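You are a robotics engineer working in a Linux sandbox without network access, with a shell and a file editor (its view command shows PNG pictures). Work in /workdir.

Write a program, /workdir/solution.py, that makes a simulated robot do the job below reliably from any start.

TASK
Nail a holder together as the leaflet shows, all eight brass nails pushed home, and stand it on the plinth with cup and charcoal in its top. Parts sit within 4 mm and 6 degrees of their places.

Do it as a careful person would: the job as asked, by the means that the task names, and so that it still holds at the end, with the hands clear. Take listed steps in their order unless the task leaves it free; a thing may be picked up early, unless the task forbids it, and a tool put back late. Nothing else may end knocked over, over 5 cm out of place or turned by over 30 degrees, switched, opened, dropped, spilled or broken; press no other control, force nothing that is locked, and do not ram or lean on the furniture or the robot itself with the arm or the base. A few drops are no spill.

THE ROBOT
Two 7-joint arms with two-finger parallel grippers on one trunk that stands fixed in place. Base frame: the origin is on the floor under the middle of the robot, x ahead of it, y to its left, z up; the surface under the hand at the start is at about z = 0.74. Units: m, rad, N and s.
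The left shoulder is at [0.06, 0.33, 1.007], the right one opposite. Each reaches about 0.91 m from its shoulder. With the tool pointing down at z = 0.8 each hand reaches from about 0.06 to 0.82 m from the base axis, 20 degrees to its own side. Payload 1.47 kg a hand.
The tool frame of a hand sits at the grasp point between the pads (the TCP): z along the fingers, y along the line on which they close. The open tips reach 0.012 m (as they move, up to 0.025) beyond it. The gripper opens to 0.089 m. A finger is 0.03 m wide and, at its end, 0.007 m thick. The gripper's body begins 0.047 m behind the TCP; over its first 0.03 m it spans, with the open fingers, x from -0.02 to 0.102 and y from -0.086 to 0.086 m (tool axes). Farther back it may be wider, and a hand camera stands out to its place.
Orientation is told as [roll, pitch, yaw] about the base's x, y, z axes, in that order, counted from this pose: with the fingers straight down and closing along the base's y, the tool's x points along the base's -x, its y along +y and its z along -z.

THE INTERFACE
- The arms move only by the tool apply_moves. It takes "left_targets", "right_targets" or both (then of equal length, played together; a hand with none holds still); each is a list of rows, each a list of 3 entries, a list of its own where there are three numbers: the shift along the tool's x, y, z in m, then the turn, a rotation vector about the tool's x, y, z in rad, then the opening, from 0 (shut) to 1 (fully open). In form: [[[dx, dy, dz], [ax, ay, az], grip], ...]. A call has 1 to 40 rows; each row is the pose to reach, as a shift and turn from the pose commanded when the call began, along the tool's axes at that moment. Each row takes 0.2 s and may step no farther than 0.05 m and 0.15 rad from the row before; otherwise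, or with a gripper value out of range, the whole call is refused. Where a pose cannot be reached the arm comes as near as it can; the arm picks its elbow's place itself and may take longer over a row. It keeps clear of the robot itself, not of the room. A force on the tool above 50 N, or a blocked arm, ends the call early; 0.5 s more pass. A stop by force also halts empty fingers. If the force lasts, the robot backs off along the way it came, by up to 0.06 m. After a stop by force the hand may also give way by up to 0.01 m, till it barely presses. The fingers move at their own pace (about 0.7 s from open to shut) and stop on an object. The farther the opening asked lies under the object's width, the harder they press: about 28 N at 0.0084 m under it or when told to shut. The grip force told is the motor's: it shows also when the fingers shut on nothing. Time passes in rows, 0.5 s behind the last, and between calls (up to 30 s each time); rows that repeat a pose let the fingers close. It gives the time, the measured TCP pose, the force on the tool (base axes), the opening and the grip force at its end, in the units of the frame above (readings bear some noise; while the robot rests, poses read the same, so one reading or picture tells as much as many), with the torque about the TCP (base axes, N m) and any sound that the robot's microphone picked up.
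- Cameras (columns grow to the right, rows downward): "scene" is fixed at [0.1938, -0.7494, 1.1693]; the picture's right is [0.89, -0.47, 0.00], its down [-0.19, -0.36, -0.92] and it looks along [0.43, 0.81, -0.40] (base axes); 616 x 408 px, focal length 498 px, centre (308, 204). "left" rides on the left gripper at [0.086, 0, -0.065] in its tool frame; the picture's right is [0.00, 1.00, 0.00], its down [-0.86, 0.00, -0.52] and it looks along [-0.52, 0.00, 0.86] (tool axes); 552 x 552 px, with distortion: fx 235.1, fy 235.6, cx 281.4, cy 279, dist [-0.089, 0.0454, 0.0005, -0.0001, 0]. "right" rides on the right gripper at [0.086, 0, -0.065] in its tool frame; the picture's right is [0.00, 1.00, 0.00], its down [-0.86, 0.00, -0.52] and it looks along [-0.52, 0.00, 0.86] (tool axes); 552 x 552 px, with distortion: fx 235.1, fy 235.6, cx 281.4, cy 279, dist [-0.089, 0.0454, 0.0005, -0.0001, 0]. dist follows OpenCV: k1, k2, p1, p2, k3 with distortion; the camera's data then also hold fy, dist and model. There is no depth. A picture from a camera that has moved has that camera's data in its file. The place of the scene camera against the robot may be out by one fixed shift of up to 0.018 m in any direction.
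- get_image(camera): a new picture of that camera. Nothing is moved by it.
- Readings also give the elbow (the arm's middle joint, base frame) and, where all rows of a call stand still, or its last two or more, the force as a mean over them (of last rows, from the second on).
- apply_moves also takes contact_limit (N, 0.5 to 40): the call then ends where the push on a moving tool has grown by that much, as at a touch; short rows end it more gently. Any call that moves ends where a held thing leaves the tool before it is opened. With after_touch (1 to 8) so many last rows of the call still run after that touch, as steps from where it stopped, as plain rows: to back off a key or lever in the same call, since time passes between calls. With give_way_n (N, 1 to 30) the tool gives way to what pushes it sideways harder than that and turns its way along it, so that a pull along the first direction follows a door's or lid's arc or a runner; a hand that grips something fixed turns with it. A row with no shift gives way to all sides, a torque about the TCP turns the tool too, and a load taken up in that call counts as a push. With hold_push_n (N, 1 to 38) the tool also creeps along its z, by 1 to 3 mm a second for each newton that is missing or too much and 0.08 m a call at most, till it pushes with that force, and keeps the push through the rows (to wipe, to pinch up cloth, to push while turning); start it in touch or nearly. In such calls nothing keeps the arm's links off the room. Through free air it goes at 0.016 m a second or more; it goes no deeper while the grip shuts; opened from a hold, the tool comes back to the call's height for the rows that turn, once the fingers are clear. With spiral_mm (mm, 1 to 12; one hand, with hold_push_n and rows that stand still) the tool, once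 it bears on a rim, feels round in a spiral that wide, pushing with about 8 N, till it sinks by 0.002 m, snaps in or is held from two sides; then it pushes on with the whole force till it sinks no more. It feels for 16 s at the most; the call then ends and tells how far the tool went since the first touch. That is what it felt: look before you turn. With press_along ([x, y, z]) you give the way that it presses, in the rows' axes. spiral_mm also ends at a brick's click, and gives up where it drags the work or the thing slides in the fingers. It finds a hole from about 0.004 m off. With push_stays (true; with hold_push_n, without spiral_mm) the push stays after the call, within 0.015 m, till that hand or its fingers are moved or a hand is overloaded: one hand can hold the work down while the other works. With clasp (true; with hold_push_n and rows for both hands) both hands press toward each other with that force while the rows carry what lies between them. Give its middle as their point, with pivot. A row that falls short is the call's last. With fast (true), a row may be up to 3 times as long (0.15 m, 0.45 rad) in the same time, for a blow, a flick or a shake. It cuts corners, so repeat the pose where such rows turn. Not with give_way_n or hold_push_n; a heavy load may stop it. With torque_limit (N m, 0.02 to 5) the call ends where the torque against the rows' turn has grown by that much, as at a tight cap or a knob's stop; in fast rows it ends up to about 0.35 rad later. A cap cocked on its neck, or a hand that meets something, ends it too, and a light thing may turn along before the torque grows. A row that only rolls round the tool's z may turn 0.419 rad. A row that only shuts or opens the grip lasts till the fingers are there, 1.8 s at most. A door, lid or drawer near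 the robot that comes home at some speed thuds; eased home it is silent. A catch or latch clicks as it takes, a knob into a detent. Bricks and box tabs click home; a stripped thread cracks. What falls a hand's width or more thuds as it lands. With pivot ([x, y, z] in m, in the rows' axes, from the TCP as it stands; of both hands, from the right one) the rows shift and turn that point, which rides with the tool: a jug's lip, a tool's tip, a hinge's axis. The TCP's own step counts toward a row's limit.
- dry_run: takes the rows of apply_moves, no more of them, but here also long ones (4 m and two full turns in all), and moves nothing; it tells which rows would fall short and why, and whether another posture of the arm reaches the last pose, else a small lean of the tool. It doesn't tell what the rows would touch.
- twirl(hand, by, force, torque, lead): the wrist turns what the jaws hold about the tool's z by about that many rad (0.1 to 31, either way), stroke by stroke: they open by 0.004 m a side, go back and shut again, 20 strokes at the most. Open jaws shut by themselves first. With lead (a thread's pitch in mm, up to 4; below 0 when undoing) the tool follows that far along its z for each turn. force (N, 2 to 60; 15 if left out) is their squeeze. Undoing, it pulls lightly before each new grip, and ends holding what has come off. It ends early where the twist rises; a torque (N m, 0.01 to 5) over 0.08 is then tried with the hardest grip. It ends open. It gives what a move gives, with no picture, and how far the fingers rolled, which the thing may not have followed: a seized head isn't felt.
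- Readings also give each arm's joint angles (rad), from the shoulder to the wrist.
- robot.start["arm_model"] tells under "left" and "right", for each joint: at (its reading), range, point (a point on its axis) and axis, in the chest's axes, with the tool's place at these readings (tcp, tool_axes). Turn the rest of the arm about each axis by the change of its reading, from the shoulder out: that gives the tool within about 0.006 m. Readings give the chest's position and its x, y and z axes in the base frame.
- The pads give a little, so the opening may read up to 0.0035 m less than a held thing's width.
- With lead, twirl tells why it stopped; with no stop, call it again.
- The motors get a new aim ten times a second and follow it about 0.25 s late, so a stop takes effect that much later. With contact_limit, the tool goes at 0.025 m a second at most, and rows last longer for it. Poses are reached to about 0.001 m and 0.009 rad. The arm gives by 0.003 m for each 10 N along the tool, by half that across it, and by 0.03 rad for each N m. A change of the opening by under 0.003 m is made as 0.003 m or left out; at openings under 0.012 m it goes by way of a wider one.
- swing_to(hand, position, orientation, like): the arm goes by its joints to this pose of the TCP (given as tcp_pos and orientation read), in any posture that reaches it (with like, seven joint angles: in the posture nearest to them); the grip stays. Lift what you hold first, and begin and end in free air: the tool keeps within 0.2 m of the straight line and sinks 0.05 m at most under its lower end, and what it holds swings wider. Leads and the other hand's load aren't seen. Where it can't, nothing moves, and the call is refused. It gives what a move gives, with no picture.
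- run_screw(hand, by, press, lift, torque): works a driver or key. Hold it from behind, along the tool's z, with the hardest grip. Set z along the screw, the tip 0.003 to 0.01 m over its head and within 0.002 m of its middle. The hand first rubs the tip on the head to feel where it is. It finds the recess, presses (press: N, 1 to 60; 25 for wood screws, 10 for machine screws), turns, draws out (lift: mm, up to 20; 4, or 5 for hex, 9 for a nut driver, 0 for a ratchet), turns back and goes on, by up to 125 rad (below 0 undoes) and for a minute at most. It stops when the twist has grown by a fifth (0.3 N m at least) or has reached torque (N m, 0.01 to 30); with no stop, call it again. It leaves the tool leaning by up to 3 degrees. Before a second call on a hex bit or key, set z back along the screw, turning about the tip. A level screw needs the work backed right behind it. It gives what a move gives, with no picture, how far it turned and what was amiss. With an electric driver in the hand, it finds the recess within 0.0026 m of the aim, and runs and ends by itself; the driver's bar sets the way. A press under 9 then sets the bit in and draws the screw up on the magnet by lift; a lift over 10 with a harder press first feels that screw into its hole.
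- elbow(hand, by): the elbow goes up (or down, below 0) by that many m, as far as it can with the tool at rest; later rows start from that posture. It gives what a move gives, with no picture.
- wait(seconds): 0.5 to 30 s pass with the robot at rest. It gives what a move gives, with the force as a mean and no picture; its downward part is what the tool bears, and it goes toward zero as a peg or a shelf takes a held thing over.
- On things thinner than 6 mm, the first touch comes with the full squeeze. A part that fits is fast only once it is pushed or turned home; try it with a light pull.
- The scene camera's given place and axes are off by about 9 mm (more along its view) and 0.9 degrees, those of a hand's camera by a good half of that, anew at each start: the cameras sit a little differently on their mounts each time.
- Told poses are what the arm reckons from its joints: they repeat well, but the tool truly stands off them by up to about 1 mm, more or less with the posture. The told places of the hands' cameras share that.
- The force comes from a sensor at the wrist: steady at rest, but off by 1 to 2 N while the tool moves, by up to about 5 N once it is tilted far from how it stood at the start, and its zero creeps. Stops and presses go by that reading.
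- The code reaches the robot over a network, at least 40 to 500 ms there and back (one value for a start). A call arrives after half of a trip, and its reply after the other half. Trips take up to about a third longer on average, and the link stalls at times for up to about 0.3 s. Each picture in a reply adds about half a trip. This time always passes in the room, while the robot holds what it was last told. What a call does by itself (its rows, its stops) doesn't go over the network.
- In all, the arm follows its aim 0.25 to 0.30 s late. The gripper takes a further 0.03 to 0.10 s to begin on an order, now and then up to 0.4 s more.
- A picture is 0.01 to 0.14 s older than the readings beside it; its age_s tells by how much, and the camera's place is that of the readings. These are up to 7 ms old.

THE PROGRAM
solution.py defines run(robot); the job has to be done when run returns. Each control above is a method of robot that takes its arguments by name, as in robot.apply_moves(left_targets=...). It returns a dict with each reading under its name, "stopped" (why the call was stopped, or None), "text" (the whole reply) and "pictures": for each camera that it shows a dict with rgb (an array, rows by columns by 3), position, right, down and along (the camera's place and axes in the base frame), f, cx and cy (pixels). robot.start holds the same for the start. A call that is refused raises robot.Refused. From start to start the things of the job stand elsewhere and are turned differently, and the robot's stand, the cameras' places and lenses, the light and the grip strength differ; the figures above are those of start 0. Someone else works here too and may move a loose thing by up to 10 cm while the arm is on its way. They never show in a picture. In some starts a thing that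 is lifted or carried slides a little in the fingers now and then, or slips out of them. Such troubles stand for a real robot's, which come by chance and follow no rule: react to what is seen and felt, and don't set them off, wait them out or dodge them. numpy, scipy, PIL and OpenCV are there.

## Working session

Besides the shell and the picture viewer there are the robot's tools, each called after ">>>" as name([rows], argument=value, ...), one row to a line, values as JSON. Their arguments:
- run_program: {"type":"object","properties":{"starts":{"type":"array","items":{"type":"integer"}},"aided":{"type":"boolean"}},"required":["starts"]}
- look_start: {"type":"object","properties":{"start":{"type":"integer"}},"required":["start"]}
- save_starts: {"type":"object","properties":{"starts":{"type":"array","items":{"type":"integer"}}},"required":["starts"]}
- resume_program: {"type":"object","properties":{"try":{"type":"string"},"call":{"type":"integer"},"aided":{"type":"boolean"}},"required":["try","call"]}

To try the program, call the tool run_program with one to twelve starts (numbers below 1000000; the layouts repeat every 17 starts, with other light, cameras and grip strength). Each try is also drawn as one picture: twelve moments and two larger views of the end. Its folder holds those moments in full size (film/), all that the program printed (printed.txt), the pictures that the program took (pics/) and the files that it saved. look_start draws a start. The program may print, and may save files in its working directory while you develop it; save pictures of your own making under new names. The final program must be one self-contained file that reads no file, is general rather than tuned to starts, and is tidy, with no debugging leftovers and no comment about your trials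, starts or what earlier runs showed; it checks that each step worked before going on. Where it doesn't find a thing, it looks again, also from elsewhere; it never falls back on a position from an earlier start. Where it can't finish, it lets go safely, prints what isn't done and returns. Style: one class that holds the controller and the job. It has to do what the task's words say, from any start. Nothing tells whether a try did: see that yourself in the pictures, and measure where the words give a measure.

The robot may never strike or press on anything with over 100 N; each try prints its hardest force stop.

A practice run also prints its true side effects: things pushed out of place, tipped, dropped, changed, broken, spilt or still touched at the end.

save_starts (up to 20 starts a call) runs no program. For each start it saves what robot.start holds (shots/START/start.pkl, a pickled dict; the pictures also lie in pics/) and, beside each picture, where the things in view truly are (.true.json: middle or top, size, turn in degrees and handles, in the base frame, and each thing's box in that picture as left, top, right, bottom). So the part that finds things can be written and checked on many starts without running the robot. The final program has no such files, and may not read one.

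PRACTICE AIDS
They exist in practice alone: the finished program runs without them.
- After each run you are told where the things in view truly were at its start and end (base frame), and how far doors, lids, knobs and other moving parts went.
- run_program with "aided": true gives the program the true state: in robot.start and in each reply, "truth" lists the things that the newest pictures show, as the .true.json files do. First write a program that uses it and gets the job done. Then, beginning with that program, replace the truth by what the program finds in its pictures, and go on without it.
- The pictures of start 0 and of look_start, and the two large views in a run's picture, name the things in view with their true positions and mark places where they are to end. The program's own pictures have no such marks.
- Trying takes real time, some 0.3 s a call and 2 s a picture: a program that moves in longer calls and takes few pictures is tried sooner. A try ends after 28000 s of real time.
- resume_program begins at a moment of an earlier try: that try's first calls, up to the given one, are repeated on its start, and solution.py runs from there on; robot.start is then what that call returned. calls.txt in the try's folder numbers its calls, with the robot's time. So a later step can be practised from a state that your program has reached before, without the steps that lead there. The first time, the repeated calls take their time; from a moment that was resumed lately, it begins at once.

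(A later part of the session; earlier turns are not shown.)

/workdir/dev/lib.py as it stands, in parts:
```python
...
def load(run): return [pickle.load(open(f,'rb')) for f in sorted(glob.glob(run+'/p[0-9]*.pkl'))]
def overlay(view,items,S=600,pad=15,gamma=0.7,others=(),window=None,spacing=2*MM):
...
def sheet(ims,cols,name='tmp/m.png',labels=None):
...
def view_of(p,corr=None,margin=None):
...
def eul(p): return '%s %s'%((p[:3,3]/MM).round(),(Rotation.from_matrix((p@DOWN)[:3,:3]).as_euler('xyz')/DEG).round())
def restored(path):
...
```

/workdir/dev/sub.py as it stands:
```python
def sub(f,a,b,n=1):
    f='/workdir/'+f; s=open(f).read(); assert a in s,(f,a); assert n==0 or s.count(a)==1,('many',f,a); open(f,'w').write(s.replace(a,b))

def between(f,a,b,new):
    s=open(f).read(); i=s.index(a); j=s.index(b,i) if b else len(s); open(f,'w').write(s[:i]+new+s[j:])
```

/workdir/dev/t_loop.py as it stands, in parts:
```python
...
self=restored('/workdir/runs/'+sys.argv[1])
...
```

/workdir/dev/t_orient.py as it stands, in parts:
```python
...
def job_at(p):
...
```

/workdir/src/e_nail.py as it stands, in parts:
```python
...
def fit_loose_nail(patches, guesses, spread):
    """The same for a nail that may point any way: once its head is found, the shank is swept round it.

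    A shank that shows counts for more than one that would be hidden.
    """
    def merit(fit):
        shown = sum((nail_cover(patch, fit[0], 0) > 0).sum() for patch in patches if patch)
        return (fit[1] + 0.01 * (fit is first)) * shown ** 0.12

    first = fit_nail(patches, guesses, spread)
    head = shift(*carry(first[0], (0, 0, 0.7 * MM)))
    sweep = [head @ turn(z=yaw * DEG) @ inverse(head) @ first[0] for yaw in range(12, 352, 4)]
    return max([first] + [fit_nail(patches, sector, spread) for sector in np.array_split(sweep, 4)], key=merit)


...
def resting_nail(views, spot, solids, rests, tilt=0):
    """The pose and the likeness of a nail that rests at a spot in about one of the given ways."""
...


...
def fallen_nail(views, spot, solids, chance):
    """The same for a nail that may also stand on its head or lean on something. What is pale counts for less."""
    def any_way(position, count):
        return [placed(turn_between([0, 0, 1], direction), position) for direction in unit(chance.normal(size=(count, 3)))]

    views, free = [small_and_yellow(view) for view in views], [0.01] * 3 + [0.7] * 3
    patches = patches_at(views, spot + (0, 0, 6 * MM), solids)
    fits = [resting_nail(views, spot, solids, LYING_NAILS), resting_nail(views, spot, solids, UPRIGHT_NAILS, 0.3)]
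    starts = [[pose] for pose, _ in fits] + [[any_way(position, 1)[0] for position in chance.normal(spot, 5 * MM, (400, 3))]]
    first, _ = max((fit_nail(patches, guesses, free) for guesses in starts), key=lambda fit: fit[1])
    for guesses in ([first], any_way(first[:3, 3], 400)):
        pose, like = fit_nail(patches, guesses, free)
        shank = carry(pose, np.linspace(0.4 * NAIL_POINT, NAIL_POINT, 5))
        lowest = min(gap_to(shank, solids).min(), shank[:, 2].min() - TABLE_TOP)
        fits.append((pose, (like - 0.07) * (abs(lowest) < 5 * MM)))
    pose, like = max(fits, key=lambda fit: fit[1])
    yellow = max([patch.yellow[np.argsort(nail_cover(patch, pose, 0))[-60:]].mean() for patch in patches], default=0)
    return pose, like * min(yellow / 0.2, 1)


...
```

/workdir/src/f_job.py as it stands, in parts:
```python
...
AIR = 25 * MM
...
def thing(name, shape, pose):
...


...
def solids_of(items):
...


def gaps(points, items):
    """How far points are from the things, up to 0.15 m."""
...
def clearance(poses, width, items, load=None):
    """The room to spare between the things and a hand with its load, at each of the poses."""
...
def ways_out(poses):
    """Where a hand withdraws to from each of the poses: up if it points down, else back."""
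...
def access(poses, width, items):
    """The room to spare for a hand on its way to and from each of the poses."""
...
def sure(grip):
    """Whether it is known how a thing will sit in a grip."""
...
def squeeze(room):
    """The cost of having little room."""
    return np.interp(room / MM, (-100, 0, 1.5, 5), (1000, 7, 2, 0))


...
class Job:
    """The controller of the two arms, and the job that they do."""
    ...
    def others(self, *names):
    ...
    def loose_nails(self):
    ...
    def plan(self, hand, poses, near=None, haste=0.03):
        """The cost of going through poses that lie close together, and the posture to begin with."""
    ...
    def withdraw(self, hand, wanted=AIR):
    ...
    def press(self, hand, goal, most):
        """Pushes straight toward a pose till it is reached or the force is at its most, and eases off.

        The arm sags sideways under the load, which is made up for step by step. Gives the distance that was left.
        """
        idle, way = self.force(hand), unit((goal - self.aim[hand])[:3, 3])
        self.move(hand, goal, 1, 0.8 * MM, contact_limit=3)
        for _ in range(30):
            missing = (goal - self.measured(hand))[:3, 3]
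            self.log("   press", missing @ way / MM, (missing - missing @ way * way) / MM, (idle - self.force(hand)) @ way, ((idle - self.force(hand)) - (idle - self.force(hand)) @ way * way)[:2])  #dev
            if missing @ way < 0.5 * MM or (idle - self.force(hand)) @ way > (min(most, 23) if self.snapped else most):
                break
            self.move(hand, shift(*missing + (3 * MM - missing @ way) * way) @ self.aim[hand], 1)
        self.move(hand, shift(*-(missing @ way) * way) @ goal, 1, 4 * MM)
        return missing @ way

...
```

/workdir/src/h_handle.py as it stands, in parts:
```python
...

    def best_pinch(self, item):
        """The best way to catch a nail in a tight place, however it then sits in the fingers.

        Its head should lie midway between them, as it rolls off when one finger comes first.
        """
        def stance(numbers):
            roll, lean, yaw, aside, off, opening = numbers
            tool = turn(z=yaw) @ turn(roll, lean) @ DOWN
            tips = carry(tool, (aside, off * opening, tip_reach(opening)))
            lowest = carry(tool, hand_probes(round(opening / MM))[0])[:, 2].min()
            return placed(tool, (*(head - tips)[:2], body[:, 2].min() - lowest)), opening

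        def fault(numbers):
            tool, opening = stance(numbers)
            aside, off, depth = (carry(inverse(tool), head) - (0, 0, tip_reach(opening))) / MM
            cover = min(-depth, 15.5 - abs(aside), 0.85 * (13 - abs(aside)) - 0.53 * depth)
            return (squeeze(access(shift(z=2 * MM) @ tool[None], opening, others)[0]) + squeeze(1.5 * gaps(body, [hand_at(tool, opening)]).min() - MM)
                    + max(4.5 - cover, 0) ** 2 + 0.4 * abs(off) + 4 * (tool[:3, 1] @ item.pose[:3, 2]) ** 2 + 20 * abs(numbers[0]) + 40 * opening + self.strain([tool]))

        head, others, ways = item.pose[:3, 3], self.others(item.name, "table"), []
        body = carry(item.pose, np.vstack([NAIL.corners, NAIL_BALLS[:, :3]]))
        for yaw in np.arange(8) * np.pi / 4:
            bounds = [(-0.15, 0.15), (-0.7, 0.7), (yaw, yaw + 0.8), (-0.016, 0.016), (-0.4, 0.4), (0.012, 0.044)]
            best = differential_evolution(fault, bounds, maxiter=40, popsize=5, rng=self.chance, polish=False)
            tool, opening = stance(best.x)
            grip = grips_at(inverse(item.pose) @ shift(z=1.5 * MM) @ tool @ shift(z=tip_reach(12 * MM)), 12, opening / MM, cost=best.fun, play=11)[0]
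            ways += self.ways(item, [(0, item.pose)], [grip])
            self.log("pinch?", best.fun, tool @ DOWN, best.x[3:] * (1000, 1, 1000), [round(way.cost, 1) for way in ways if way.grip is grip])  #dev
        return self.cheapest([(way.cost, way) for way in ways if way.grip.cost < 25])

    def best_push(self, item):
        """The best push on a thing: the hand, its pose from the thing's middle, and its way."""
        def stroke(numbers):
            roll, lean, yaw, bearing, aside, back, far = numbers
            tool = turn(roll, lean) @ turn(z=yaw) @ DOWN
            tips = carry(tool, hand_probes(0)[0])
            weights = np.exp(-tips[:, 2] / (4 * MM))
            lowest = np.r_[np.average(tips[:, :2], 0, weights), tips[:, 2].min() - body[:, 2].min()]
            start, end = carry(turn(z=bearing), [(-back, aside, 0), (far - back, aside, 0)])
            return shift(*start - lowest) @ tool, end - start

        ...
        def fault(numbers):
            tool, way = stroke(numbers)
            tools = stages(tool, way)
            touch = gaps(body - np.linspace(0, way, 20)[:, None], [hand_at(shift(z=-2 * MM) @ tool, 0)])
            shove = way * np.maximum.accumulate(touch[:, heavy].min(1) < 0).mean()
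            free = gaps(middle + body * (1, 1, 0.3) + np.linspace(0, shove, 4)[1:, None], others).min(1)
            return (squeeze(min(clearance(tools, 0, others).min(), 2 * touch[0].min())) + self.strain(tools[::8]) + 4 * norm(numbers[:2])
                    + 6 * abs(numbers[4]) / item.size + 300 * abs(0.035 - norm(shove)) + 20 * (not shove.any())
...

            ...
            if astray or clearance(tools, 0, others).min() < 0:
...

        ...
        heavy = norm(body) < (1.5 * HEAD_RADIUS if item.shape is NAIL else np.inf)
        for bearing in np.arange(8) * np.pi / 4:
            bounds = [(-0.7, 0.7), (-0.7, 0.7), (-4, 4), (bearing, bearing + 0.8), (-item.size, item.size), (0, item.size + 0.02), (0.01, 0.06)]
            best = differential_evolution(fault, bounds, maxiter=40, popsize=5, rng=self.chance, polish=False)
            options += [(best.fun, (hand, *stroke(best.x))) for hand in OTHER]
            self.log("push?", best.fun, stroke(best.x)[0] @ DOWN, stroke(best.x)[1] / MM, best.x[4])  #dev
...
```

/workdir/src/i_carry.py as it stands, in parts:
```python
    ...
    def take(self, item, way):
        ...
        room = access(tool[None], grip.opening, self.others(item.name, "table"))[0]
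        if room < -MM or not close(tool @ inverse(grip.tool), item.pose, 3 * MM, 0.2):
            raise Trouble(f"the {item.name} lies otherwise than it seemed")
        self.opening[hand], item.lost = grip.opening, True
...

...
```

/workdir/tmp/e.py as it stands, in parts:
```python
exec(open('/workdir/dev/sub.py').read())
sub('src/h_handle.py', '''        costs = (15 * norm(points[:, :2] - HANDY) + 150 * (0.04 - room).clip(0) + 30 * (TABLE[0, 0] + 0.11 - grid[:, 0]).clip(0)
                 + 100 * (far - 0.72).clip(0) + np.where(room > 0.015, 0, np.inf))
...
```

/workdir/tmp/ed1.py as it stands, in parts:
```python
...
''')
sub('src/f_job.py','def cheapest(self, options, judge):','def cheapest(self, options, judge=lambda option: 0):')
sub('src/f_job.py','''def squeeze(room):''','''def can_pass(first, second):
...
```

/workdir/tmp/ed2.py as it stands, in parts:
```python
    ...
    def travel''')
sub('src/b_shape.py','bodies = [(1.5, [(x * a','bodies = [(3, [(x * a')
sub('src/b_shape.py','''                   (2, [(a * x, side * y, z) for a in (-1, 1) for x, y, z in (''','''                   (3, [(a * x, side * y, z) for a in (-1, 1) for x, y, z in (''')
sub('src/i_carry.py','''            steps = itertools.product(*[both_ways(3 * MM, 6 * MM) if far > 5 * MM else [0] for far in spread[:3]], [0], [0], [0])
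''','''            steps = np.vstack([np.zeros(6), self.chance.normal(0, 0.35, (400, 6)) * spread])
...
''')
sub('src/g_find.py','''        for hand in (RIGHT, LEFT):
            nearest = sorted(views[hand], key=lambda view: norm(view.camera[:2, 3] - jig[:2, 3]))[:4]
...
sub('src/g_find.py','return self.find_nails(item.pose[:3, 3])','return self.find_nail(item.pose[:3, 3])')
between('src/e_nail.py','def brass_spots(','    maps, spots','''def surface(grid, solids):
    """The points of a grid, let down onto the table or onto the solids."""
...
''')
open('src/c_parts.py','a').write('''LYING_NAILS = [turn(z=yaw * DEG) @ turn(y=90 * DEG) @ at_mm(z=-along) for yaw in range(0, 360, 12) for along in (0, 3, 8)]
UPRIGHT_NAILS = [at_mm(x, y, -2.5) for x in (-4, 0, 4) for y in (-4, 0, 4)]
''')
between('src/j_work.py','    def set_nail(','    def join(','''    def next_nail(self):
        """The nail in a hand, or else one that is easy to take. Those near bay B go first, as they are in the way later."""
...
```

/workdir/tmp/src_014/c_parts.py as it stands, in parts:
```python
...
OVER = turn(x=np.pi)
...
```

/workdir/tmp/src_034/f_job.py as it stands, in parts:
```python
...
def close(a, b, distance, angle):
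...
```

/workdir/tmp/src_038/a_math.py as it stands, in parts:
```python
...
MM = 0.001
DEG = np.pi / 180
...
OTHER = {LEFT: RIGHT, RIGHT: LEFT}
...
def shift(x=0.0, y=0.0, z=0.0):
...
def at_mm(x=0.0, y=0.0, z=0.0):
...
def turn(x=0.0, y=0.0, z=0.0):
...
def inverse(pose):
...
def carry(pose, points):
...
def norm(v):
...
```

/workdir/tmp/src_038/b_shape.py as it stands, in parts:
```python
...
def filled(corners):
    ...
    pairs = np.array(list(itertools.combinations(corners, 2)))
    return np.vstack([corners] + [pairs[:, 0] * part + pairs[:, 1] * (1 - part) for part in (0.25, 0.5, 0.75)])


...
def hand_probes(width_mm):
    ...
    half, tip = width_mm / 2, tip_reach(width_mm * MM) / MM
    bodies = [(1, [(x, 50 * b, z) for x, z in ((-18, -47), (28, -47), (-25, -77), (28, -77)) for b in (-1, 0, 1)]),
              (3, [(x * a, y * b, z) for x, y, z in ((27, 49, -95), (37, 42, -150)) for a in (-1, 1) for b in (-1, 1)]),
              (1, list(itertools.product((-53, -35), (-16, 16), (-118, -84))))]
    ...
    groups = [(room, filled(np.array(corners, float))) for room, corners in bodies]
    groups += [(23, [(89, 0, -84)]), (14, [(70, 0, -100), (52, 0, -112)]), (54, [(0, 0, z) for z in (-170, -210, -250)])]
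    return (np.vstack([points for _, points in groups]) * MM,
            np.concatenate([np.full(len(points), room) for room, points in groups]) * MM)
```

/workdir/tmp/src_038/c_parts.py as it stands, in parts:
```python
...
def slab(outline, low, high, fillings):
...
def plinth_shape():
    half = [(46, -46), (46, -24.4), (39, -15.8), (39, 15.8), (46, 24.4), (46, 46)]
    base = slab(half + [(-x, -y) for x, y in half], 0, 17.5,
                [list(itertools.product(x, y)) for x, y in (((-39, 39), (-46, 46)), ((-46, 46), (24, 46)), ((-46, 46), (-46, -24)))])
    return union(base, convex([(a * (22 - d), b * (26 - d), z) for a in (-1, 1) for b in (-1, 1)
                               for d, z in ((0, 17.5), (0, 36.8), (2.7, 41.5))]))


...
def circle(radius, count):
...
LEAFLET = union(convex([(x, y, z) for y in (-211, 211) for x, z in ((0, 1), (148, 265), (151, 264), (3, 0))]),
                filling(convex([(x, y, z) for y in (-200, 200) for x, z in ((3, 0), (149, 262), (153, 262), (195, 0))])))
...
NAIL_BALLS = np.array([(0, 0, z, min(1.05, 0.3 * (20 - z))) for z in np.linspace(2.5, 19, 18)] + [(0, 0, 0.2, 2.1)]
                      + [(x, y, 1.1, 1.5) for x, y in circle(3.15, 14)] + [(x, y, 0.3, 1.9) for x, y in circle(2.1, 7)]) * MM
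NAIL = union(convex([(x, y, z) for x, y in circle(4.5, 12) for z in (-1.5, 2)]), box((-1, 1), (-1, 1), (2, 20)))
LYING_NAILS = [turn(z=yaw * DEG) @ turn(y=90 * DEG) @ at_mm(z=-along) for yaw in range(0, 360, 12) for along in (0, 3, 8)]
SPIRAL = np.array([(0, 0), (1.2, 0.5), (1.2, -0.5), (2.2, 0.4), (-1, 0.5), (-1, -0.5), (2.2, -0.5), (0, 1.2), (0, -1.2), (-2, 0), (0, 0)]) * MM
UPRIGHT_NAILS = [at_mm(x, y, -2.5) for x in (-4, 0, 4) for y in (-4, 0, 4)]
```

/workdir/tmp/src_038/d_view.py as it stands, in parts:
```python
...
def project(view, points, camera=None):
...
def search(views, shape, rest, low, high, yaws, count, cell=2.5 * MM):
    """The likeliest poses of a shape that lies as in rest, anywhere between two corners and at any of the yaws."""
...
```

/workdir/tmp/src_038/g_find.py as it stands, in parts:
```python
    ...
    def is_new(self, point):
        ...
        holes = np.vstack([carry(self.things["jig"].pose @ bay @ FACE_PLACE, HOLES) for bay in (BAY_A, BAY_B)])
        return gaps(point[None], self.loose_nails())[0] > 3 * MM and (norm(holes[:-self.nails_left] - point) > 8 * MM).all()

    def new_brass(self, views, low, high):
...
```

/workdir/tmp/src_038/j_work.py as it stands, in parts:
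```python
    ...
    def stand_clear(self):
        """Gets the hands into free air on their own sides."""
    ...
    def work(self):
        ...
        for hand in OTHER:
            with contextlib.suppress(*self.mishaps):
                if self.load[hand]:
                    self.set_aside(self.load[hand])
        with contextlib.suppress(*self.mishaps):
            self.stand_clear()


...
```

```bash
cd /workdir && cat dev/t_orient2.py 2>/dev/null | head -40; ls dev; cat dev/x_all.py; grep -n "def keep" -A14 dev/*.py | cut -c1-220
```

```text
__name__='x'; exec(open('dev/t_orient.py').read())
import re
ims=[];lab=[]; part=int(sys.argv[1]); out=[]
runs=[r for r in sorted(glob.glob('runs/03[568]_*')) if os.path.exists(r+'/log.txt') and glob.glob(r+'/p*.pkl')]
for r in runs[part::2]:
    n=0; cnt=0
    for l in open(r+'/log.txt'):
        if ' . pic ' in l: n=int(l.split()[4])
        m=re.search(r'fallen nail ([\d.]+) \[(.*?)\] ([\d.]+) <\[(.*?)\] \[(.*?)\]>',l)
        if not m: continue
        cnt+=1
        if cnt>9: break
        spot=np.array(m[2].split(),float)*MM; old=float(m[3]); R=Rotation.from_euler('xyz',np.array(m[5].split(),float)*DEG).as_matrix()
        P=[pickle.load(open(r+'/p%03d.pkl'%k,'rb')) for k in range(n-3,n+1)]; V=[view_of(p) for p in P]; self=job_at(P[-1])
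        solids = solids_of([item for item in self.others("table") if item.shape is not NAIL]); t=time.time()
        pose,like=fallen_nail(V,spot,solids,self.chance); ang=np.arccos(np.clip(R[:,2]@pose[:3,2],-1,1))/DEG
        out.append((old,like))
        if (max(old,like)>0.5 and ang>8) or abs(like-old)>0.04 and like>0.4:
            print(r[5:],l.split()[0],'%.2f>%.2f'%(old,like),'ang %.0f'%ang,(pose[:3,3]/MM).round(),pose[:3,2].round(2),'%.0fs'%(time.time()-t),flush=True)
            for v in [v for v in V if in_sight(v,spot[None],solids)[0]][:2]:
                c=project(v,spot); h=50; k=2.2; im=overlay(v,[],220,window=(*c,h))
                for q in (project(v,carry(pose,NAIL_BALLS[:19:2,:3]))-c+h)*k: cv2.circle(im,(int(q[0]),int(q[1])),1,(255,255,0),-1)
                ims.append(im); lab.append(r[-3:]+l.split()[0])
print(len(out),'real',np.round(sorted(b for a,b in out if a>0.6)[:6],2),'false',np.round(sorted(b for a,b in out if a<=0.6)[-6:],2))
pickle.dump((ims,lab),open('tmp/or%d.pkl'%part,'wb'))
G
L
P
T
base0.py
build.py
cal0.py
crop.py
fitjig.py
fitparts.py
fitparts2.py
geo.py
home.py
hooks.py
lib.py
mont.py
nails.py
nt.py
ov.py
sag.py
spot.py
sub.py
survey.py
t1.py
t_block.py
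t_cal.py
t_clear.py
t_coal.py
t_col.py
t_drop.py
t_end.py
t_fall2.py
t_fallen.py
t_far.py
t_find.py
t_hard.py
t_held.py
t_ho.py
t_hole.py
t_hole2.py
t_inhand.py
t_jig.py
t_lean.py
t_map.py
t_meet.py
t_nail.py
t_nails.py
t_near.py
t_nplan.py
t_orient.py
t_orient2.py
t_orient3.py
t_push.py
t_rough.py
t_rough2.py
t_route.py
t_slide.py
t_slide0.py
t_spots.py
t_tilt.py
t_truth.py
t_ways.py
tr.py
tri0.py
wrap.py
x_a.py
x_all.py
x_b.py
x_c.py
x_corner.py
x_force.py
x_notch.py
x_pad.py
x_rim.py
x_survey.py
x_sw2.py
x_swing.py
def run(robot):
    self=_job(robot)
    try: self.work()
    except Exception: print(_tb.format_exc()[-700:])
    print('real',round(_time.time()-_T0),'cpu',round(_time.process_time()))
```

```bash
cd /workdir && cat dev/t_orient.py | head -20; cat > tmp/t2.py <<'E'
__name__='x'; exec(open('dev/t_orient.py').read())
import re
r='runs/041_start242'; ims=[];lab=[]
for l in open(r+'/log.txt'):
    if ' . pic ' in l: n=int(l.split()[4])
    m=re.search(r'fallen nail ([\d.]+) \[(.*?)\] ([\d.]+) <\[(.*?)\] \[(.*?)\]>',l)
    if not m: continue
    spot=np.array(m[2].split(),float)*MM; old=float(m[3])
    if norm(spot-(0.532,-0.013,0.845))>0.01: continue
    P=[pickle.load(open(r+'/p%03d.pkl'%k,'rb')) for k in range(n-3,n+1)]; V=[view_of(p) for p in P]; self=job_at(P[-1])
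    solids = solids_of([item for item in self.others("table") if item.shape is not NAIL]); t=time.time()
    pose,like=fallen_nail(V,spot,solids,self.chance)
    print(l.split()[0],'%.2f>%.2f'%(old,like),(pose[:3,3]/MM).round(),pose[:3,2].round(2),[v.hand[0] for v in V],'%.0fs'%(time.time()-t),flush=True)
    for v in V:
        c=project(v,spot); h=55; k=2; im=overlay(v,[],220,window=(*c,h),gamma=1)
        for q in (project(v,carry(pose,NAIL_BALLS[:19:2,:3]))-c+h)*k: cv2.circle(im,(int(q[0]),int(q[1])),1,(255,255,0),-1)
        ims.append(im); lab.append(l.split()[0]+v.hand[0])
sheet(ims[:16],4,labels=lab[:16])
E
OMP_NUM_THREADS=1 python3 -u tmp/t2.py
```

```text
exec(open('dev/lib.py').read())
def job_at(p):
    self=offline_job(12); SH={n:t.shape for n,t in self.things.items()}; self.things={}
    for n,q in p['things'].items():
        k=KINDS.get(n.rstrip(' 0123456789')); self.note(n,k.shape if k else SH[n],q)
    return self
if __name__=='__main__':
  ims=[];lab=[]
  for r,call,spot in (('250',247,(820.779,13.6219,744.5)),('250',398,(823.078,15.6387,744.5)),('216',282,(550.635,71.4817,744.5))):
    n=max(int(l.split()[4]) for l in open('runs/038_start%s/log.txt'%r) if ' pic ' in l and int(l.split()[0][1:])<=call)
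    P=[pickle.load(open('runs/038_start%s/p%03d.pkl'%(r,k),'rb')) for k in range(n-3,n+1)]; V=[view_of(p) for p in P]; self=job_at(P[-1]); spot=np.array(spot)*MM
    solids = solids_of([item for item in self.others("table") if item.shape is not NAIL])
    pose,like=fallen_nail(V,spot,solids,self.chance); print(r,call,like,pose[:3,3]/MM,pose[:3,2].round(2),[bool(in_sight(v,spot[None],solids)[0]) for v in V])
    S=[small_and_yellow(v) for v in V]
    for rests in (LYING_NAILS,UPRIGHT_NAILS):
        q,l=resting_nail(S,spot,solids,rests); print('   ',l,q[:3,3]/MM,q[:3,2].round(2))
    pa=patches_at(S,spot,solids)
    for v in V:
        c=project(v,spot); h=50; k=3.5; im=overlay(v,[],350,window=(*c,h))
        for q in (project(v,carry(pose,NAIL_BALLS[:19,:3]))-c+h)*k: cv2.circle(im,(int(q[0]),int(q[1])),1,(255,255,0),-1)
#1005 0.51>0.58 [532. -15. 852.] [ 0.08  0.05 -1.  ] ['r', 'r', 'l', 'l'] 5s
#1083 0.58>0.68 [533. -15. 853.] [ 0.05  0.04 -1.  ] ['r', 'r', 'l', 'l'] 5s
#1172 0.43>0.43 [532. -14. 843.] [ 0.03 -0.02  1.  ] ['r', 'r', 'r', 'l'] 5s
#1280 0.56>0.64 [533. -15. 852.] [-0.01 -0.44 -0.9 ] ['r', 'r', 'l', 'l'] 4s
#1392 0.69>0.67 [533. -15. 853.] [ 0.03  0.04 -1.  ] ['r', 'r', 'l', 'l'] 5s
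#1421 0.60>0.45 [533. -13. 843.] [-0.12 -0.14  0.98] ['r', 'r', 'r', 'l'] 6s
#1551 0.36>0.36 [531. -13. 843.] [-0.02 -0.1   0.99] ['r', 'r', 'r', 'l'] 5s
#1682 0.67>0.45 [532. -12. 843.] [ 0.01 -0.17  0.99] ['r', 'r', 'r', 'l'] 5s
```

View /workdir/tmp/m.png

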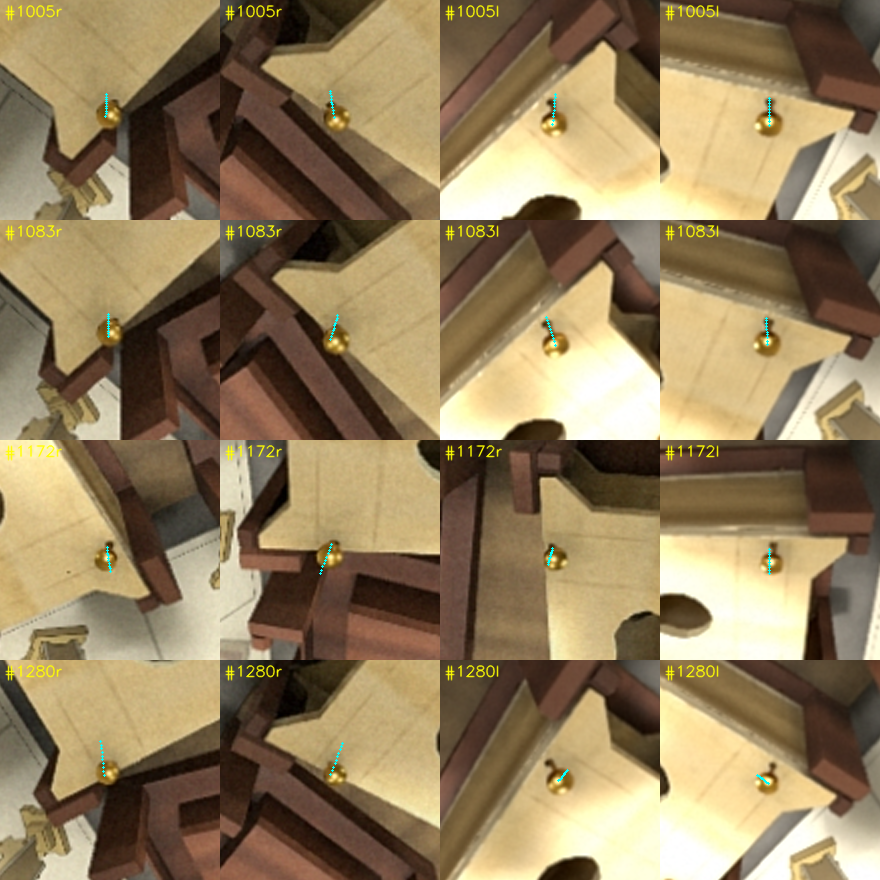

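```bash
cd /workdir && cp -r src tmp/src_041 && cat > tmp/e1.py <<'E'
exec(open('/workdir/dev/sub.py').read())
sub('src/c_parts.py','''UPRIGHT_NAILS = [at_mm(x, y, -2.5) for x in (-4, 0, 4) for y in (-4, 0, 4)]
''','''UPRIGHT_NAILS = [at_mm(x, y, -2.5) for x in (-4, 0, 4) for y in (-4, 0, 4)]
STUCK_NAILS = [at_mm(x, y, 7.5) @ OVER for x in range(-8, 9, 2) for y in range(-8, 9, 2)]
''')
sub('src/e_nail.py','''    fits = [resting_nail(views, spot, solids, LYING_NAILS), resting_nail(views, spot, solids, UPRIGHT_NAILS, 0.3)]
''','''    fits = [resting_nail(views, spot, solids, *rest) for rest in ((LYING_NAILS, 0), (UPRIGHT_NAILS, 0.3), (STUCK_NAILS, 0.03))]
''')
sub('src/e_nail.py','''that may also stand on its head or lean on something. What is pale counts for less."""''','''that may also stand on its head, stick in a hole or lean. What is pale counts for less."""''')
sub('src/e_nail.py','''    head = shift(*carry(first[0], (0, 0, 0.7 * MM)))
    sweep = [head @ turn(z=yaw * DEG) @ inverse(head) @ first[0] for yaw in range(12, 352, 4)]
''','''    head, upright = shift(*carry(first[0], (0, 0, 0.7 * MM))), round(first[0][2, 2])
    sweep = [head @ turn(z=yaw) @ inverse(head) @ first[0] @ turn(z=-yaw * upright) for yaw in np.arange(12, 352, 4) * DEG]
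''')
E
python3 tmp/e1.py; sed -i 's/^    print(l.split()\[0\],.%.2f>/    S=[small_and_yellow(v) for v in V]; q,lk=resting_nail(S,spot,solids,STUCK_NAILS,0.03); print("   stuck",round(lk,2),(q[:3,3]\/MM).round(1),[round(pa.yellow[np.argsort(nail_cover(pa,q,0))[-60:]].mean(),2) for pa in patches_at(S,spot+(0,0,.006),solids)])\n&/' tmp/t2.py; OMP_NUM_THREADS=1 python3 -u tmp/t2.py
```

```text
   stuck 0.74 [532.5 -15.  852.7] [np.float64(0.17), np.float64(0.16)]
#1005 0.51>0.65 [533. -15. 853.] [ 0.05  0.03 -1.  ] ['r', 'r', 'l', 'l'] 7s
   stuck 0.85 [532.8 -14.8 852.7] [np.float64(0.17), np.float64(0.16)]
#1083 0.58>0.72 [533. -15. 853.] [ 0.03  0.03 -1.  ] ['r', 'r', 'l', 'l'] 7s
   stuck 0.81 [531.5 -15.4 852.6] [np.float64(0.18), np.float64(0.18), np.float64(0.18)]
#1172 0.43>0.75 [531. -15. 853.] [ 0.01  0.1  -0.99] ['r', 'r', 'r', 'l'] 9s
   stuck 0.79 [532.7 -15.2 852.6] [np.float64(0.17), np.float64(0.15)]
#1280 0.56>0.68 [533. -15. 853.] [-0.02  0.02 -1.  ] ['r', 'r', 'l', 'l'] 7s
   stuck 0.84 [532.7 -15.2 852.6] [np.float64(0.17), np.float64(0.16)]
#1392 0.69>0.70 [533. -15. 853.] [ 0.01  0.03 -1.  ] ['r', 'r', 'l', 'l'] 7s
   stuck 0.74 [531.2 -15.3 852.7] [np.float64(0.19), np.float64(0.17), np.float64(0.15)]
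#1421 0.60>0.69 [531. -15. 853.] [ 0.08  0.14 -0.99] ['r', 'r', 'r', 'l'] 9s
   stuck 0.68 [531.  -15.3 852.7] [np.float64(0.14), np.float64(0.17), np.float64(0.18)]
#1551 0.36>0.62 [531. -15. 853.] [ 0.04  0.04 -1.  ] ['r', 'r', 'r', 'l'] 8s
   stuck 0.78 [531.2 -15.3 852.6] [np.float64(0.16), np.float64(0.19), np.float64(0.16)]
#1682 0.67>0.73 [531. -15. 853.] [ 0.01  0.1  -0.99] ['r', 'r', 'r', 'l'] 9s
```

```bash
cd /workdir && cat > tmp/e2.py <<'E'
exec(open('/workdir/dev/sub.py').read())
sub('src/g_find.py','''        return gaps(point[None], self.loose_nails())[0] > 3 * MM and (norm(holes[:-self.nails_left] - point) > 8 * MM).all()
''','''        driven = norm((holes[:-self.nails_left] - point) * (1, 1, 0.5)) < 8 * MM
        return gaps(point[None], self.loose_nails())[0] > 3 * MM and not driven.any()
''')
sub('src/b_shape.py','''    bodies = [(1, [(x, 50 * b, z) for x, z in ((-18, -47), (28, -47), (-25, -77), (28, -77)) for b in (-1, 0, 1)]),
''','''    bodies = [(1, [(x, y, z) for x, z in ((-18, -47), (28, -47), (-25, -77), (28, -77)) for y in np.linspace(-50, 50, 4)]),
''')
sub('src/b_shape.py','''    return np.vstack([corners] + [pairs[:, 0] * part + pairs[:, 1] * (1 - part) for part in (0.25, 0.5, 0.75)])
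''','''    return np.unique(np.linspace(pairs[:, 0], pairs[:, 1], 5).reshape(-1, 3).round(6), axis=0)
''')
sub('src/c_parts.py','''    base = slab(half + [(-x, -y) for x, y in half], 0, 17.5,
                [list(itertools.product(x, y)) for x, y in (((-39, 39), (-46, 46)), ((-46, 46), (24, 46)), ((-46, 46), (-46, -24)))])
''','''    base = slab(half + [(-x, -y) for x, y in half], 0, 17.5,
                [list(itertools.product((-39, 39), (-46, 46)))] + [end + [(-x, y) for x, y in end] for end in (half[:3], half[3:])])
''')
sub('src/i_carry.py','''        if room < -MM or not close(tool @ inverse(grip.tool), item.pose, 3 * MM, 0.2):
''','''        if room < -MM or not close(way.pose, item.pose, *(0.03, 0.6) if sure(grip) else (3 * MM, 0.2)):
''')
sub('src/f_job.py','''@ goal, 1, 4 * MM)''','''@ goal, 1, 2 * MM)''')
sub('src/j_work.py','''        with contextlib.suppress(*self.mishaps):
            self.stand_clear()
''','''        with contextlib.suppress(*self.mishaps):
            self.stand_clear()
            for hand in OTHER:
                self.withdraw(hand, 4 * AIR)
''')
E
python3 tmp/e2.py; grep -n "filled(" src/*.py; OMP_NUM_THREADS=1 python3 -u tmp/t1.py | grep -v "^$"; nproc
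```

```text
src/b_shape.py:128:def filled(corners):
src/b_shape.py:148:    groups = [(room, filled(np.array(corners, float))) for room, corners in bodies]
runs/041_start240/state0085.pkl
jig [533.2 170.1 740. ] [ 0.   0.  -0.1]
leaflet [656.9 158.  743.3] [-0.  0. -0.]
plinth [563.8 -67.5 739.7] [  0.   0. 100.]
   table 7.4 [-13.  -29.   23.5] [654.5  73.7 747.4]
   jig 1.5 [ 28. -50. -47.] [623.7  52.8 822.9]
   leaflet 2.4 [-15.5  29.   19.5] [657.9 131.6 751. ]
   nail 8 5.4 [ 13.  -22.   23.5] [628.8  80.8 751. ]
   jig -0.6 [ 28.   41.7 -47. ] [611.2 145.9 842.7]
runs/036_start206/state0085.pkl
jig [532.8 169.8 740. ] [0. 0. 0.]
leaflet [656.6 158.  742.7] [-0.  0.  0.]
plinth [563.5 -67.4 739.8] [ 0.  -0.  99.9]
   table 6.4 [-13.  -22.5  24.8] [654.   72.7 746.4]
   jig 2.6 [ 28. -50. -47.] [624.4  45.2 823.5]
   leaflet 2.6 [-15.5  22.5  20.8] [657.2 117.7 750.1]
   nail 8 5.1 [ 13.  -15.5  24.8] [628.3  79.8 750.4]
runs/041_start242/state0515.pkl
jig [482.5  20.  740. ] [0.  0.  0.2]
leaflet [603.   44.  742.9] [-0.1 -0.   0.3]
plinth [305.2  36.6 739.9] [  0.    0.  172.3]
   jig 4.7 [-13.   29.   23.5] [371.9  15.9 756.6]
   plinth 0.0 [13.  22.  23.5] [345.9   8.9 757.1]
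   fallen nail 9 10.6 [-13.   22.   23.5] [371.9   8.9 756.5]
runs/041_start242/state0670.pkl
jig [482.5  20.  740. ] [0.  0.  0.2]
leaflet [603.   44.  742.9] [-0.1 -0.   0.3]
plinth [305.2  36.6 739.9] [  0.    0.  172.3]
   jig 2.3 [ 13.  -14.   25.2] [392.3  -9.3 771.2]
   plinth 13.4 [-15.5 -14.    8.7] [359.5  -8.2 768.5]
   trough 10.2 [ 13.  -12.2  25.2] [392.2 -11.  771.7]
   fallen nail 13 3.8 [-14.2  -7.   23.2] [368.3 -18.2 759.4]
909
2
```

```bash
cd /workdir && cat > tmp/e3.py <<'E'
exec(open('/workdir/dev/sub.py').read())
sub('src/b_shape.py','''    groups += [(23, [(89, 0, -84)]), (14, [(70, 0, -100), (52, 0, -112)]), (54, [(0, 0, z) for z in (-170, -210, -250)])]
''','''    groups += [(23, [(89, 0, -84)]), (14, [(70, 0, -100), (52, 0, -112)]), (4, [(38, 37, -70)]),
               (54, [(0, 0, z) for z in (-170, -210, -250)])]
''')
E
python3 tmp/e3.py; cat > tmp/t3.py <<'E'
exec(open('dev/lib.py').read())
self=restored('runs/041_start240/state0079.pkl'); item=self.things['nail 8']
for seed in range(int(sys.argv[1]),6,2):
    self.chance=np.random.default_rng(seed); L=[]
    Job.log=lambda s,*a: L.append(a)
    w=self.best_pinch(item)
    print(seed,'pinch',w and (w.hand,round(w.cost,1),eul(item.pose@w.grip.tool),round(w.grip.opening/MM)),[(round(a[1]),len(a[4])) for a in L],flush=True)
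    if seed<4:
        L.clear()
        try:
            h,t,way=self.best_push(item); print(seed,'push',h,eul(t),(way/MM).round(),[round(a[1]) for a in L],flush=True)
        except Trouble as e: print(e)
E
(OMP_NUM_THREADS=1 python3 -u tmp/t3.py 0 > tmp/a.txt 2>&1 &  OMP_NUM_THREADS=1 python3 -u tmp/t3.py 1 > tmp/b.txt 2>&1; wait); cat tmp/a.txt tmp/b.txt
```

```text
0 pinch None [(29, 0), (21, 0), (33, 0), (44, 0), (38, 0), (31, 0), (36, 0), (32, 0)]
0 push left [ 7. 14. 22.] [ -8.  -4. 106.] [ -2. -12.   0.] [79, 26, 27, 26, 29, 23, 26, 49]
2 pinch None [(24, 0), (21, 0), (35, 0), (43, 0), (42, 0), (34, 0), (35, 0), (27, 0)]
2 push left [  1. -12.  23.] [-15.  -8.  63.] [-1. 13.  0.] [53, 29, 26, 26, 45, 41, 41, 66]
4 pinch ('left', np.float64(27.2), '[644.  92. 767.] [-0.  8.  0.]', 39) [(21, 0), (25, 0), (35, 0), (48, 0), (39, 0), (37, 0), (35, 0), (22, 1)]
1 pinch None [(24, 0), (25, 0), (33, 0), (49, 0), (41, 0), (58, 0), (36, 0), (32, 0)]
1 push left [ 11. -40.  23.] [10.  8.  2.] [-0. 53.  0.] [64, 23, 24, 27, 49, 24, 31, 26]
3 pinch None [(24, 0), (26, 0), (34, 0), (39, 0), (39, 0), (34, 0), (34, 0), (31, 0)]
3 push left [  5. -17.  22.] [-12.  -3.  77.] [ 1. 12.  0.] [73, 24, 42, 31, 30, 32, 34, 37]
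5 pinch ('left', np.float64(25.6), '[644.  93. 767.] [ 0.  9. -0.]', 38) [(19, 0), (27, 0), (35, 0), (45, 0), (41, 0), (34, 0), (38, 0), (22, 1)]
```

```bash
cd /workdir && cat > tmp/t4.py <<'E'
__name__='x'; exec(open('dev/t_orient.py').read())
r='runs/041_start240'; ims=[]
for k in (22,28,29,30,31,129):
    p=pickle.load(open(r+'/p%03d.pkl'%k,'rb')); v=view_of(p); self=job_at(p)
    c=project(v,np.array([0.645,0.085,0.742])); h=110; kk=2
    im=overlay(v,[(LEAFLET,self.things['leaflet'].pose)],440,window=(*c,h),gamma=0.8,spacing=10*MM)
    for q in (project(v,np.array([(x,0.079,0.74) for x in (0.63,0.64,0.65,0.66)]))-c+h)*kk: cv2.circle(im,(int(q[0]),int(q[1])),2,(0,0,255),-1)
    ims.append(im)
sheet(ims,3)
E
OMP_NUM_THREADS=1 python3 -u tmp/t4.py
```

```text
(no output)
```

View /workdir/tmp/m.png

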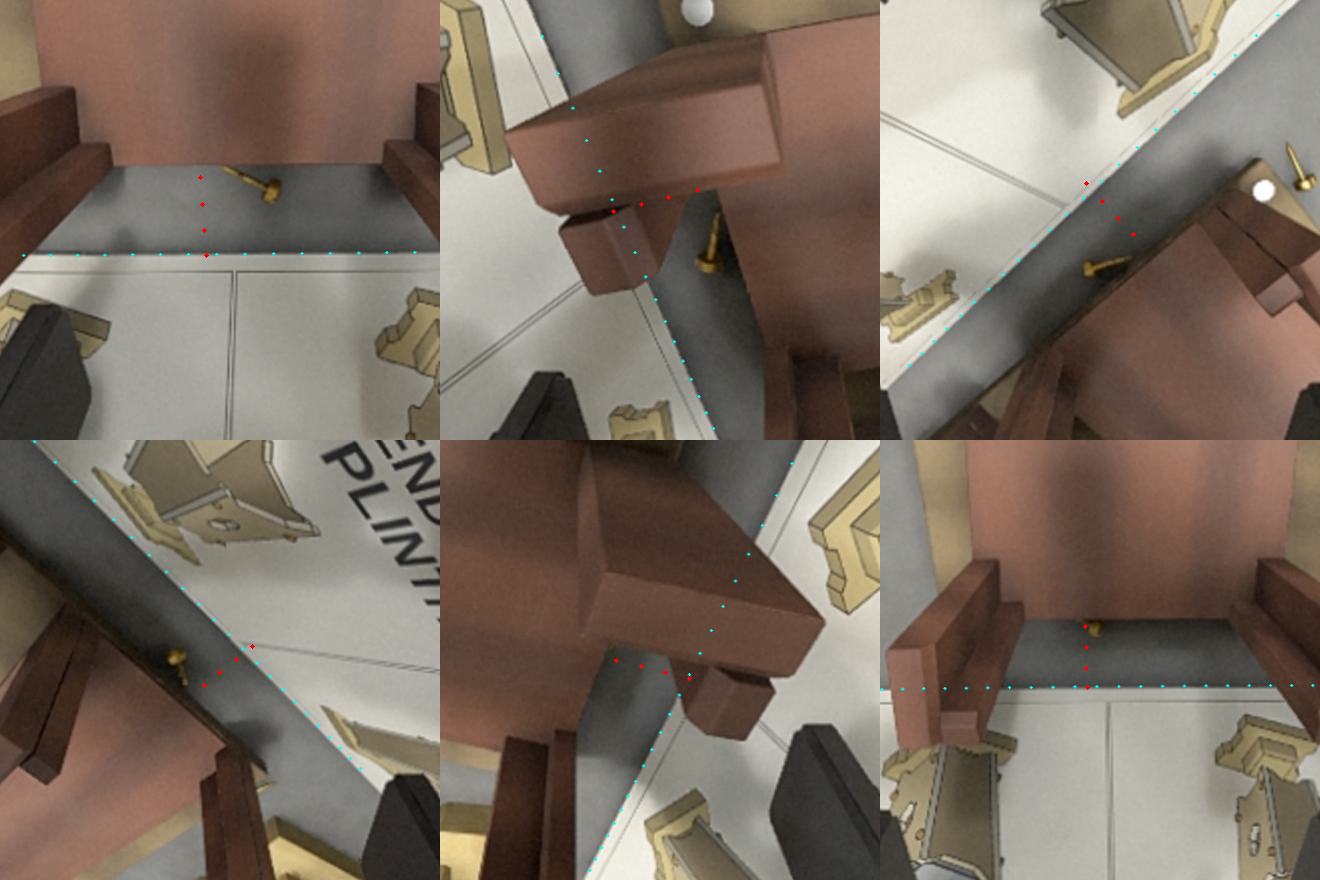

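```bash
cd /workdir && cat > tmp/e4.py <<'E'
exec(open('/workdir/dev/sub.py').read())
f='src/h_handle.py'
sub(f,'''    def best_pinch(self, item):
''','''    def optima(self, fault, bounds):
        """Searches an angle and numbers within bounds for the least fault, in each eighth of a turn."""
        def searched(angle, span, rounds, start="latinhypercube"):
            return differential_evolution(fault, [(angle - span, angle + span), *bounds], maxiter=rounds, popsize=5, init=start, rng=self.chance, polish=False)

        rough = sorted((searched(angle, 0.4, 35) for angle in np.arange(8) * np.pi / 4), key=lambda best: best.fun)
        return [searched(best.x[0], 0.8, 90, best.population) for best in rough[:3]] + rough[3:]

    def best_pinch(self, item):
''')
sub(f,'''            roll, lean, yaw, aside, off, opening = numbers
''','''            yaw, roll, lean, aside, off, opening = numbers
''')
sub(f,'''20 * abs(numbers[0]) + 40 * opening''','''20 * abs(numbers[1]) + 40 * opening''')
sub(f,'''        for yaw in np.arange(8) * np.pi / 4:
            bounds = [(-0.15, 0.15), (-0.7, 0.7), (yaw, yaw + 0.8), (-0.016, 0.016), (-0.4, 0.4), (0.012, 0.044)]
            best = differential_evolution(fault, bounds, maxiter=40, popsize=5, rng=self.chance, polish=False)
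''','''        for best in self.optima(fault, [(-0.15, 0.15), (-0.7, 0.7), (-0.016, 0.016), (-0.4, 0.4), (0.012, 0.044)]):
''')
sub(f,'''            roll, lean, yaw, bearing, aside, back, far = numbers
''','''            bearing, roll, lean, yaw, aside, back, far = numbers
''')
sub(f,'''4 * norm(numbers[:2])''','''4 * norm(numbers[1:3])''')
sub(f,'''        for bearing in np.arange(8) * np.pi / 4:
            bounds = [(-0.7, 0.7), (-0.7, 0.7), (-4, 4), (bearing, bearing + 0.8), (-item.size, item.size), (0, item.size + 0.02), (0.01, 0.06)]
            best = differential_evolution(fault, bounds, maxiter=40, popsize=5, rng=self.chance, polish=False)
''','''        for best in self.optima(fault, [(-0.7, 0.7), (-0.7, 0.7), (-4, 4), (-item.size, item.size), (0, item.size + 0.02), (0.01, 0.06)]):
''')
E
python3 tmp/e4.py; time (OMP_NUM_THREADS=1 python3 -u tmp/t3.py 0 > tmp/a.txt 2>&1 &  OMP_NUM_THREADS=1 python3 -u tmp/t3.py 1 > tmp/b.txt 2>&1; wait); cat tmp/a.txt tmp/b.txt
```

```text
0 pinch None [(20, 0), (18, 0), (33, 0), (34, 0), (37, 0), (46, 0), (52, 0), (67, 0)]
0 push left [ 4. 16. 22.] [ -8.  -6. 103.] [  1. -14.   0.] [22, 21, 23, 35, 37, 41, 47, 62]
2 pinch ('left', np.float64(25.2), '[644.  92. 767.] [0. 9. 0.]', 39) [(22, 1), (26, 0), (31, 0), (33, 0), (40, 0), (42, 0), (46, 0), (56, 0)]
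2 push left [  3. -21.  21.] [-6.  1. 84.] [-0. 14.  0.] [22, 22, 25, 31, 31, 34, 68, 70]
4 pinch None [(18, 0), (24, 0), (31, 0), (35, 0), (39, 0), (44, 0), (55, 0), (59, 0)]
1 pinch None [(18, 0), (24, 0), (34, 0), (42, 0), (42, 0), (51, 0), (52, 0), (58, 0)]
1 push left [ 5. 16. 22.] [ -7.  -7. 102.] [ -1. -11.   0.] [22, 22, 22, 39, 40, 41, 47, 83]
3 pinch ('left', np.float64(26.8), '[644.  93. 767.] [-0.  8. -0.]', 39) [(22, 0), (21, 1), (33, 0), (34, 0), (34, 0), (39, 0), (55, 0), (59, 0)]
3 push left [  5. -21.  21.] [-7.  0. 80.] [-1. 14.  0.] [22, 22, 37, 42, 42, 49, 56, 65]
5 pinch None [(18, 0), (24, 0), (34, 0), (42, 0), (42, 0), (49, 0), (60, 0), (63, 0)]
real	6m10.792s
user	11m47.861s
sys	0m0.194s
```

```bash
cd /workdir && cat > tmp/t5.py <<'E'
exec(open('dev/lib.py').read())
self=restored('runs/041_start240/state0079.pkl'); item=self.things['nail 8']; print(item.pose.round(3))
others=self.others(item.name,'table')
if sys.argv[1]=='0':
    self.chance=np.random.default_rng(1); W=Job.ways
    def ways(s,item,poses,grips,*a):
        g=grips[0]; t=item.pose@g.tool; r=W(s,item,poses,grips,*a)
        print(round(g.cost,1),eul(t),round(g.opening/MM),'room',(access(t[None],g.opening,others)/MM).round(1),'self',(clearance([g.tool], g.opening, [thing("", item.shape, np.eye(4))])/MM).round(1),[round(s.plan(h,[ways_out(t),t])[0],1) for h in OTHER],len(r)); return r
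    Job.ways=ways; self.best_pinch(item)
else:
    def opt(s,fault,bounds):
        for x in ([-np.pi/2,0,0.14,0,0.008,0.022,0.05],[-np.pi/2,0,0.15,0,0.007,0.022,0.05],[np.pi/2,0,0.14,0,-0.008,0.03,0.055],[-np.pi/2,0,0.14,0,0.008,0.02,0.02],[-np.pi/2,-.2,0.14,0,0.008,0.02,0.04]): print(x,fault(np.array(x)))
        return []
    Job.optima=opt
    try: self.best_push(item)
    except Trouble: pass
E
(OMP_NUM_THREADS=1 python3 -u tmp/t5.py 0 > tmp/a.txt 2>&1 &  OMP_NUM_THREADS=1 python3 -u tmp/t5.py 1 > tmp/b.txt 2>&1; wait); cat tmp/a.txt tmp/b.txt
```

```text
[[-0.     0.884 -0.467  0.633]
 [-0.    -0.467 -0.884  0.104]
 [-1.    -0.     0.     0.745]
 [ 0.     0.     0.     1.   ]]
18.1 [641.  97. 768.] [1. 4. 7.] 30 room [-0.2] self [3.2] [np.float64(0.3), inf] 0
24.0 [637. 108. 769.] [ -0. -18.  48.] 13 room [-1.2] self [1.7] [np.float64(0.2), np.float64(0.7)] 0
34.2 [636. 110. 769.] [ -2.  12. -98.] 16 room [-2.7] self [2.] [np.float64(0.2), np.float64(0.3)] 0
41.7 [639. 105. 769.] [   1.   15. -174.] 31 room [-2.9] self [3.] [np.float64(0.0), np.float64(0.2)] 0
42.5 [639. 106. 770.] [  -2.   12. -117.] 20 room [-3.4] self [2.1] [np.float64(0.1), np.float64(0.1)] 0
51.1 [620. 109. 769.] [  9.  -0. 118.] 42 room [-3.2] self [3.4] [np.float64(0.1), inf] 0
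51.5 [624.  96. 769.] [ -9.  -0. -50.] 43 room [-3.1] self [3.4] [np.float64(0.2), inf] 0
57.6 [634.  99. 769.] [ 1. 16. 88.] 13 room [-2.9] self [-0.2] [np.float64(0.1), inf] 0
[[-0.     0.884 -0.467  0.633]
 [-0.    -0.467 -0.884  0.104]
 [-1.    -0.     0.     0.745]
 [ 0.     0.     0.     1.   ]]
[-1.5707963267948966, 0, 0.14, 0, 0.008, 0.022, 0.05] 54.27458241404223
[-1.5707963267948966, 0, 0.15, 0, 0.007, 0.022, 0.05] 50.21073024783358
[1.5707963267948966, 0, 0.14, 0, -0.008, 0.03, 0.055] 58.51356086377668
[-1.5707963267948966, 0, 0.14, 0, 0.008, 0.02, 0.02] 62.68234365622267
[-1.5707963267948966, -0.2, 0.14, 0, 0.008, 0.02, 0.04] 100.42661450106684
```

```bash
cd /workdir && cat > tmp/e5.py <<'E'
exec(open('/workdir/dev/sub.py').read())
sub('src/f_job.py','''(-100, 0, 1.5, 5), (1000, 7, 2, 0))''','''(-100, 0, 0.1, 1.5, 5), (1000, 12, 7, 2, 0))''')
E
python3 tmp/e5.py; cat > tmp/t5.py <<'E'
exec(open('dev/lib.py').read())
self=restored('runs/041_start240/state0079.pkl'); item=self.things['nail 8']
others=self.others(item.name,'table')
def opt(s,fault,bounds):
    for sg in (-1,1):
      for pitch in (0.1,0.14,0.17):
        print(sg,pitch,[round(fault(np.array([sg*np.pi/2,0,pitch,0,-sg*a*MM,0.022,0.05]))) for a in range(6,17)])
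    return []
Job.optima=opt
try: self.best_push(item)
except Trouble: pass
print(item.size)
E
OMP_NUM_THREADS=1 python3 -u tmp/t5.py
```

```text
-1 0.1 [78, 77, 73, 74, 75, 75, 76, 77, 78, 79, 80]
-1 0.14 [69, 60, 59, 60, 61, 63, 63, 64, 65, 65, 66]
-1 0.17 [55, 49, 51, 52, 52, 53, 54, 55, 55, 56, 48]
1 0.1 [91, 87, 79, 79, 80, 81, 82, 83, 84, 85, 86]
1 0.14 [91, 91, 87, 68, 67, 69, 69, 69, 70, 71, 72]
1 0.17 [91, 91, 92, 82, 63, 59, 59, 60, 61, 62, 54]
0.020049937655763423
```

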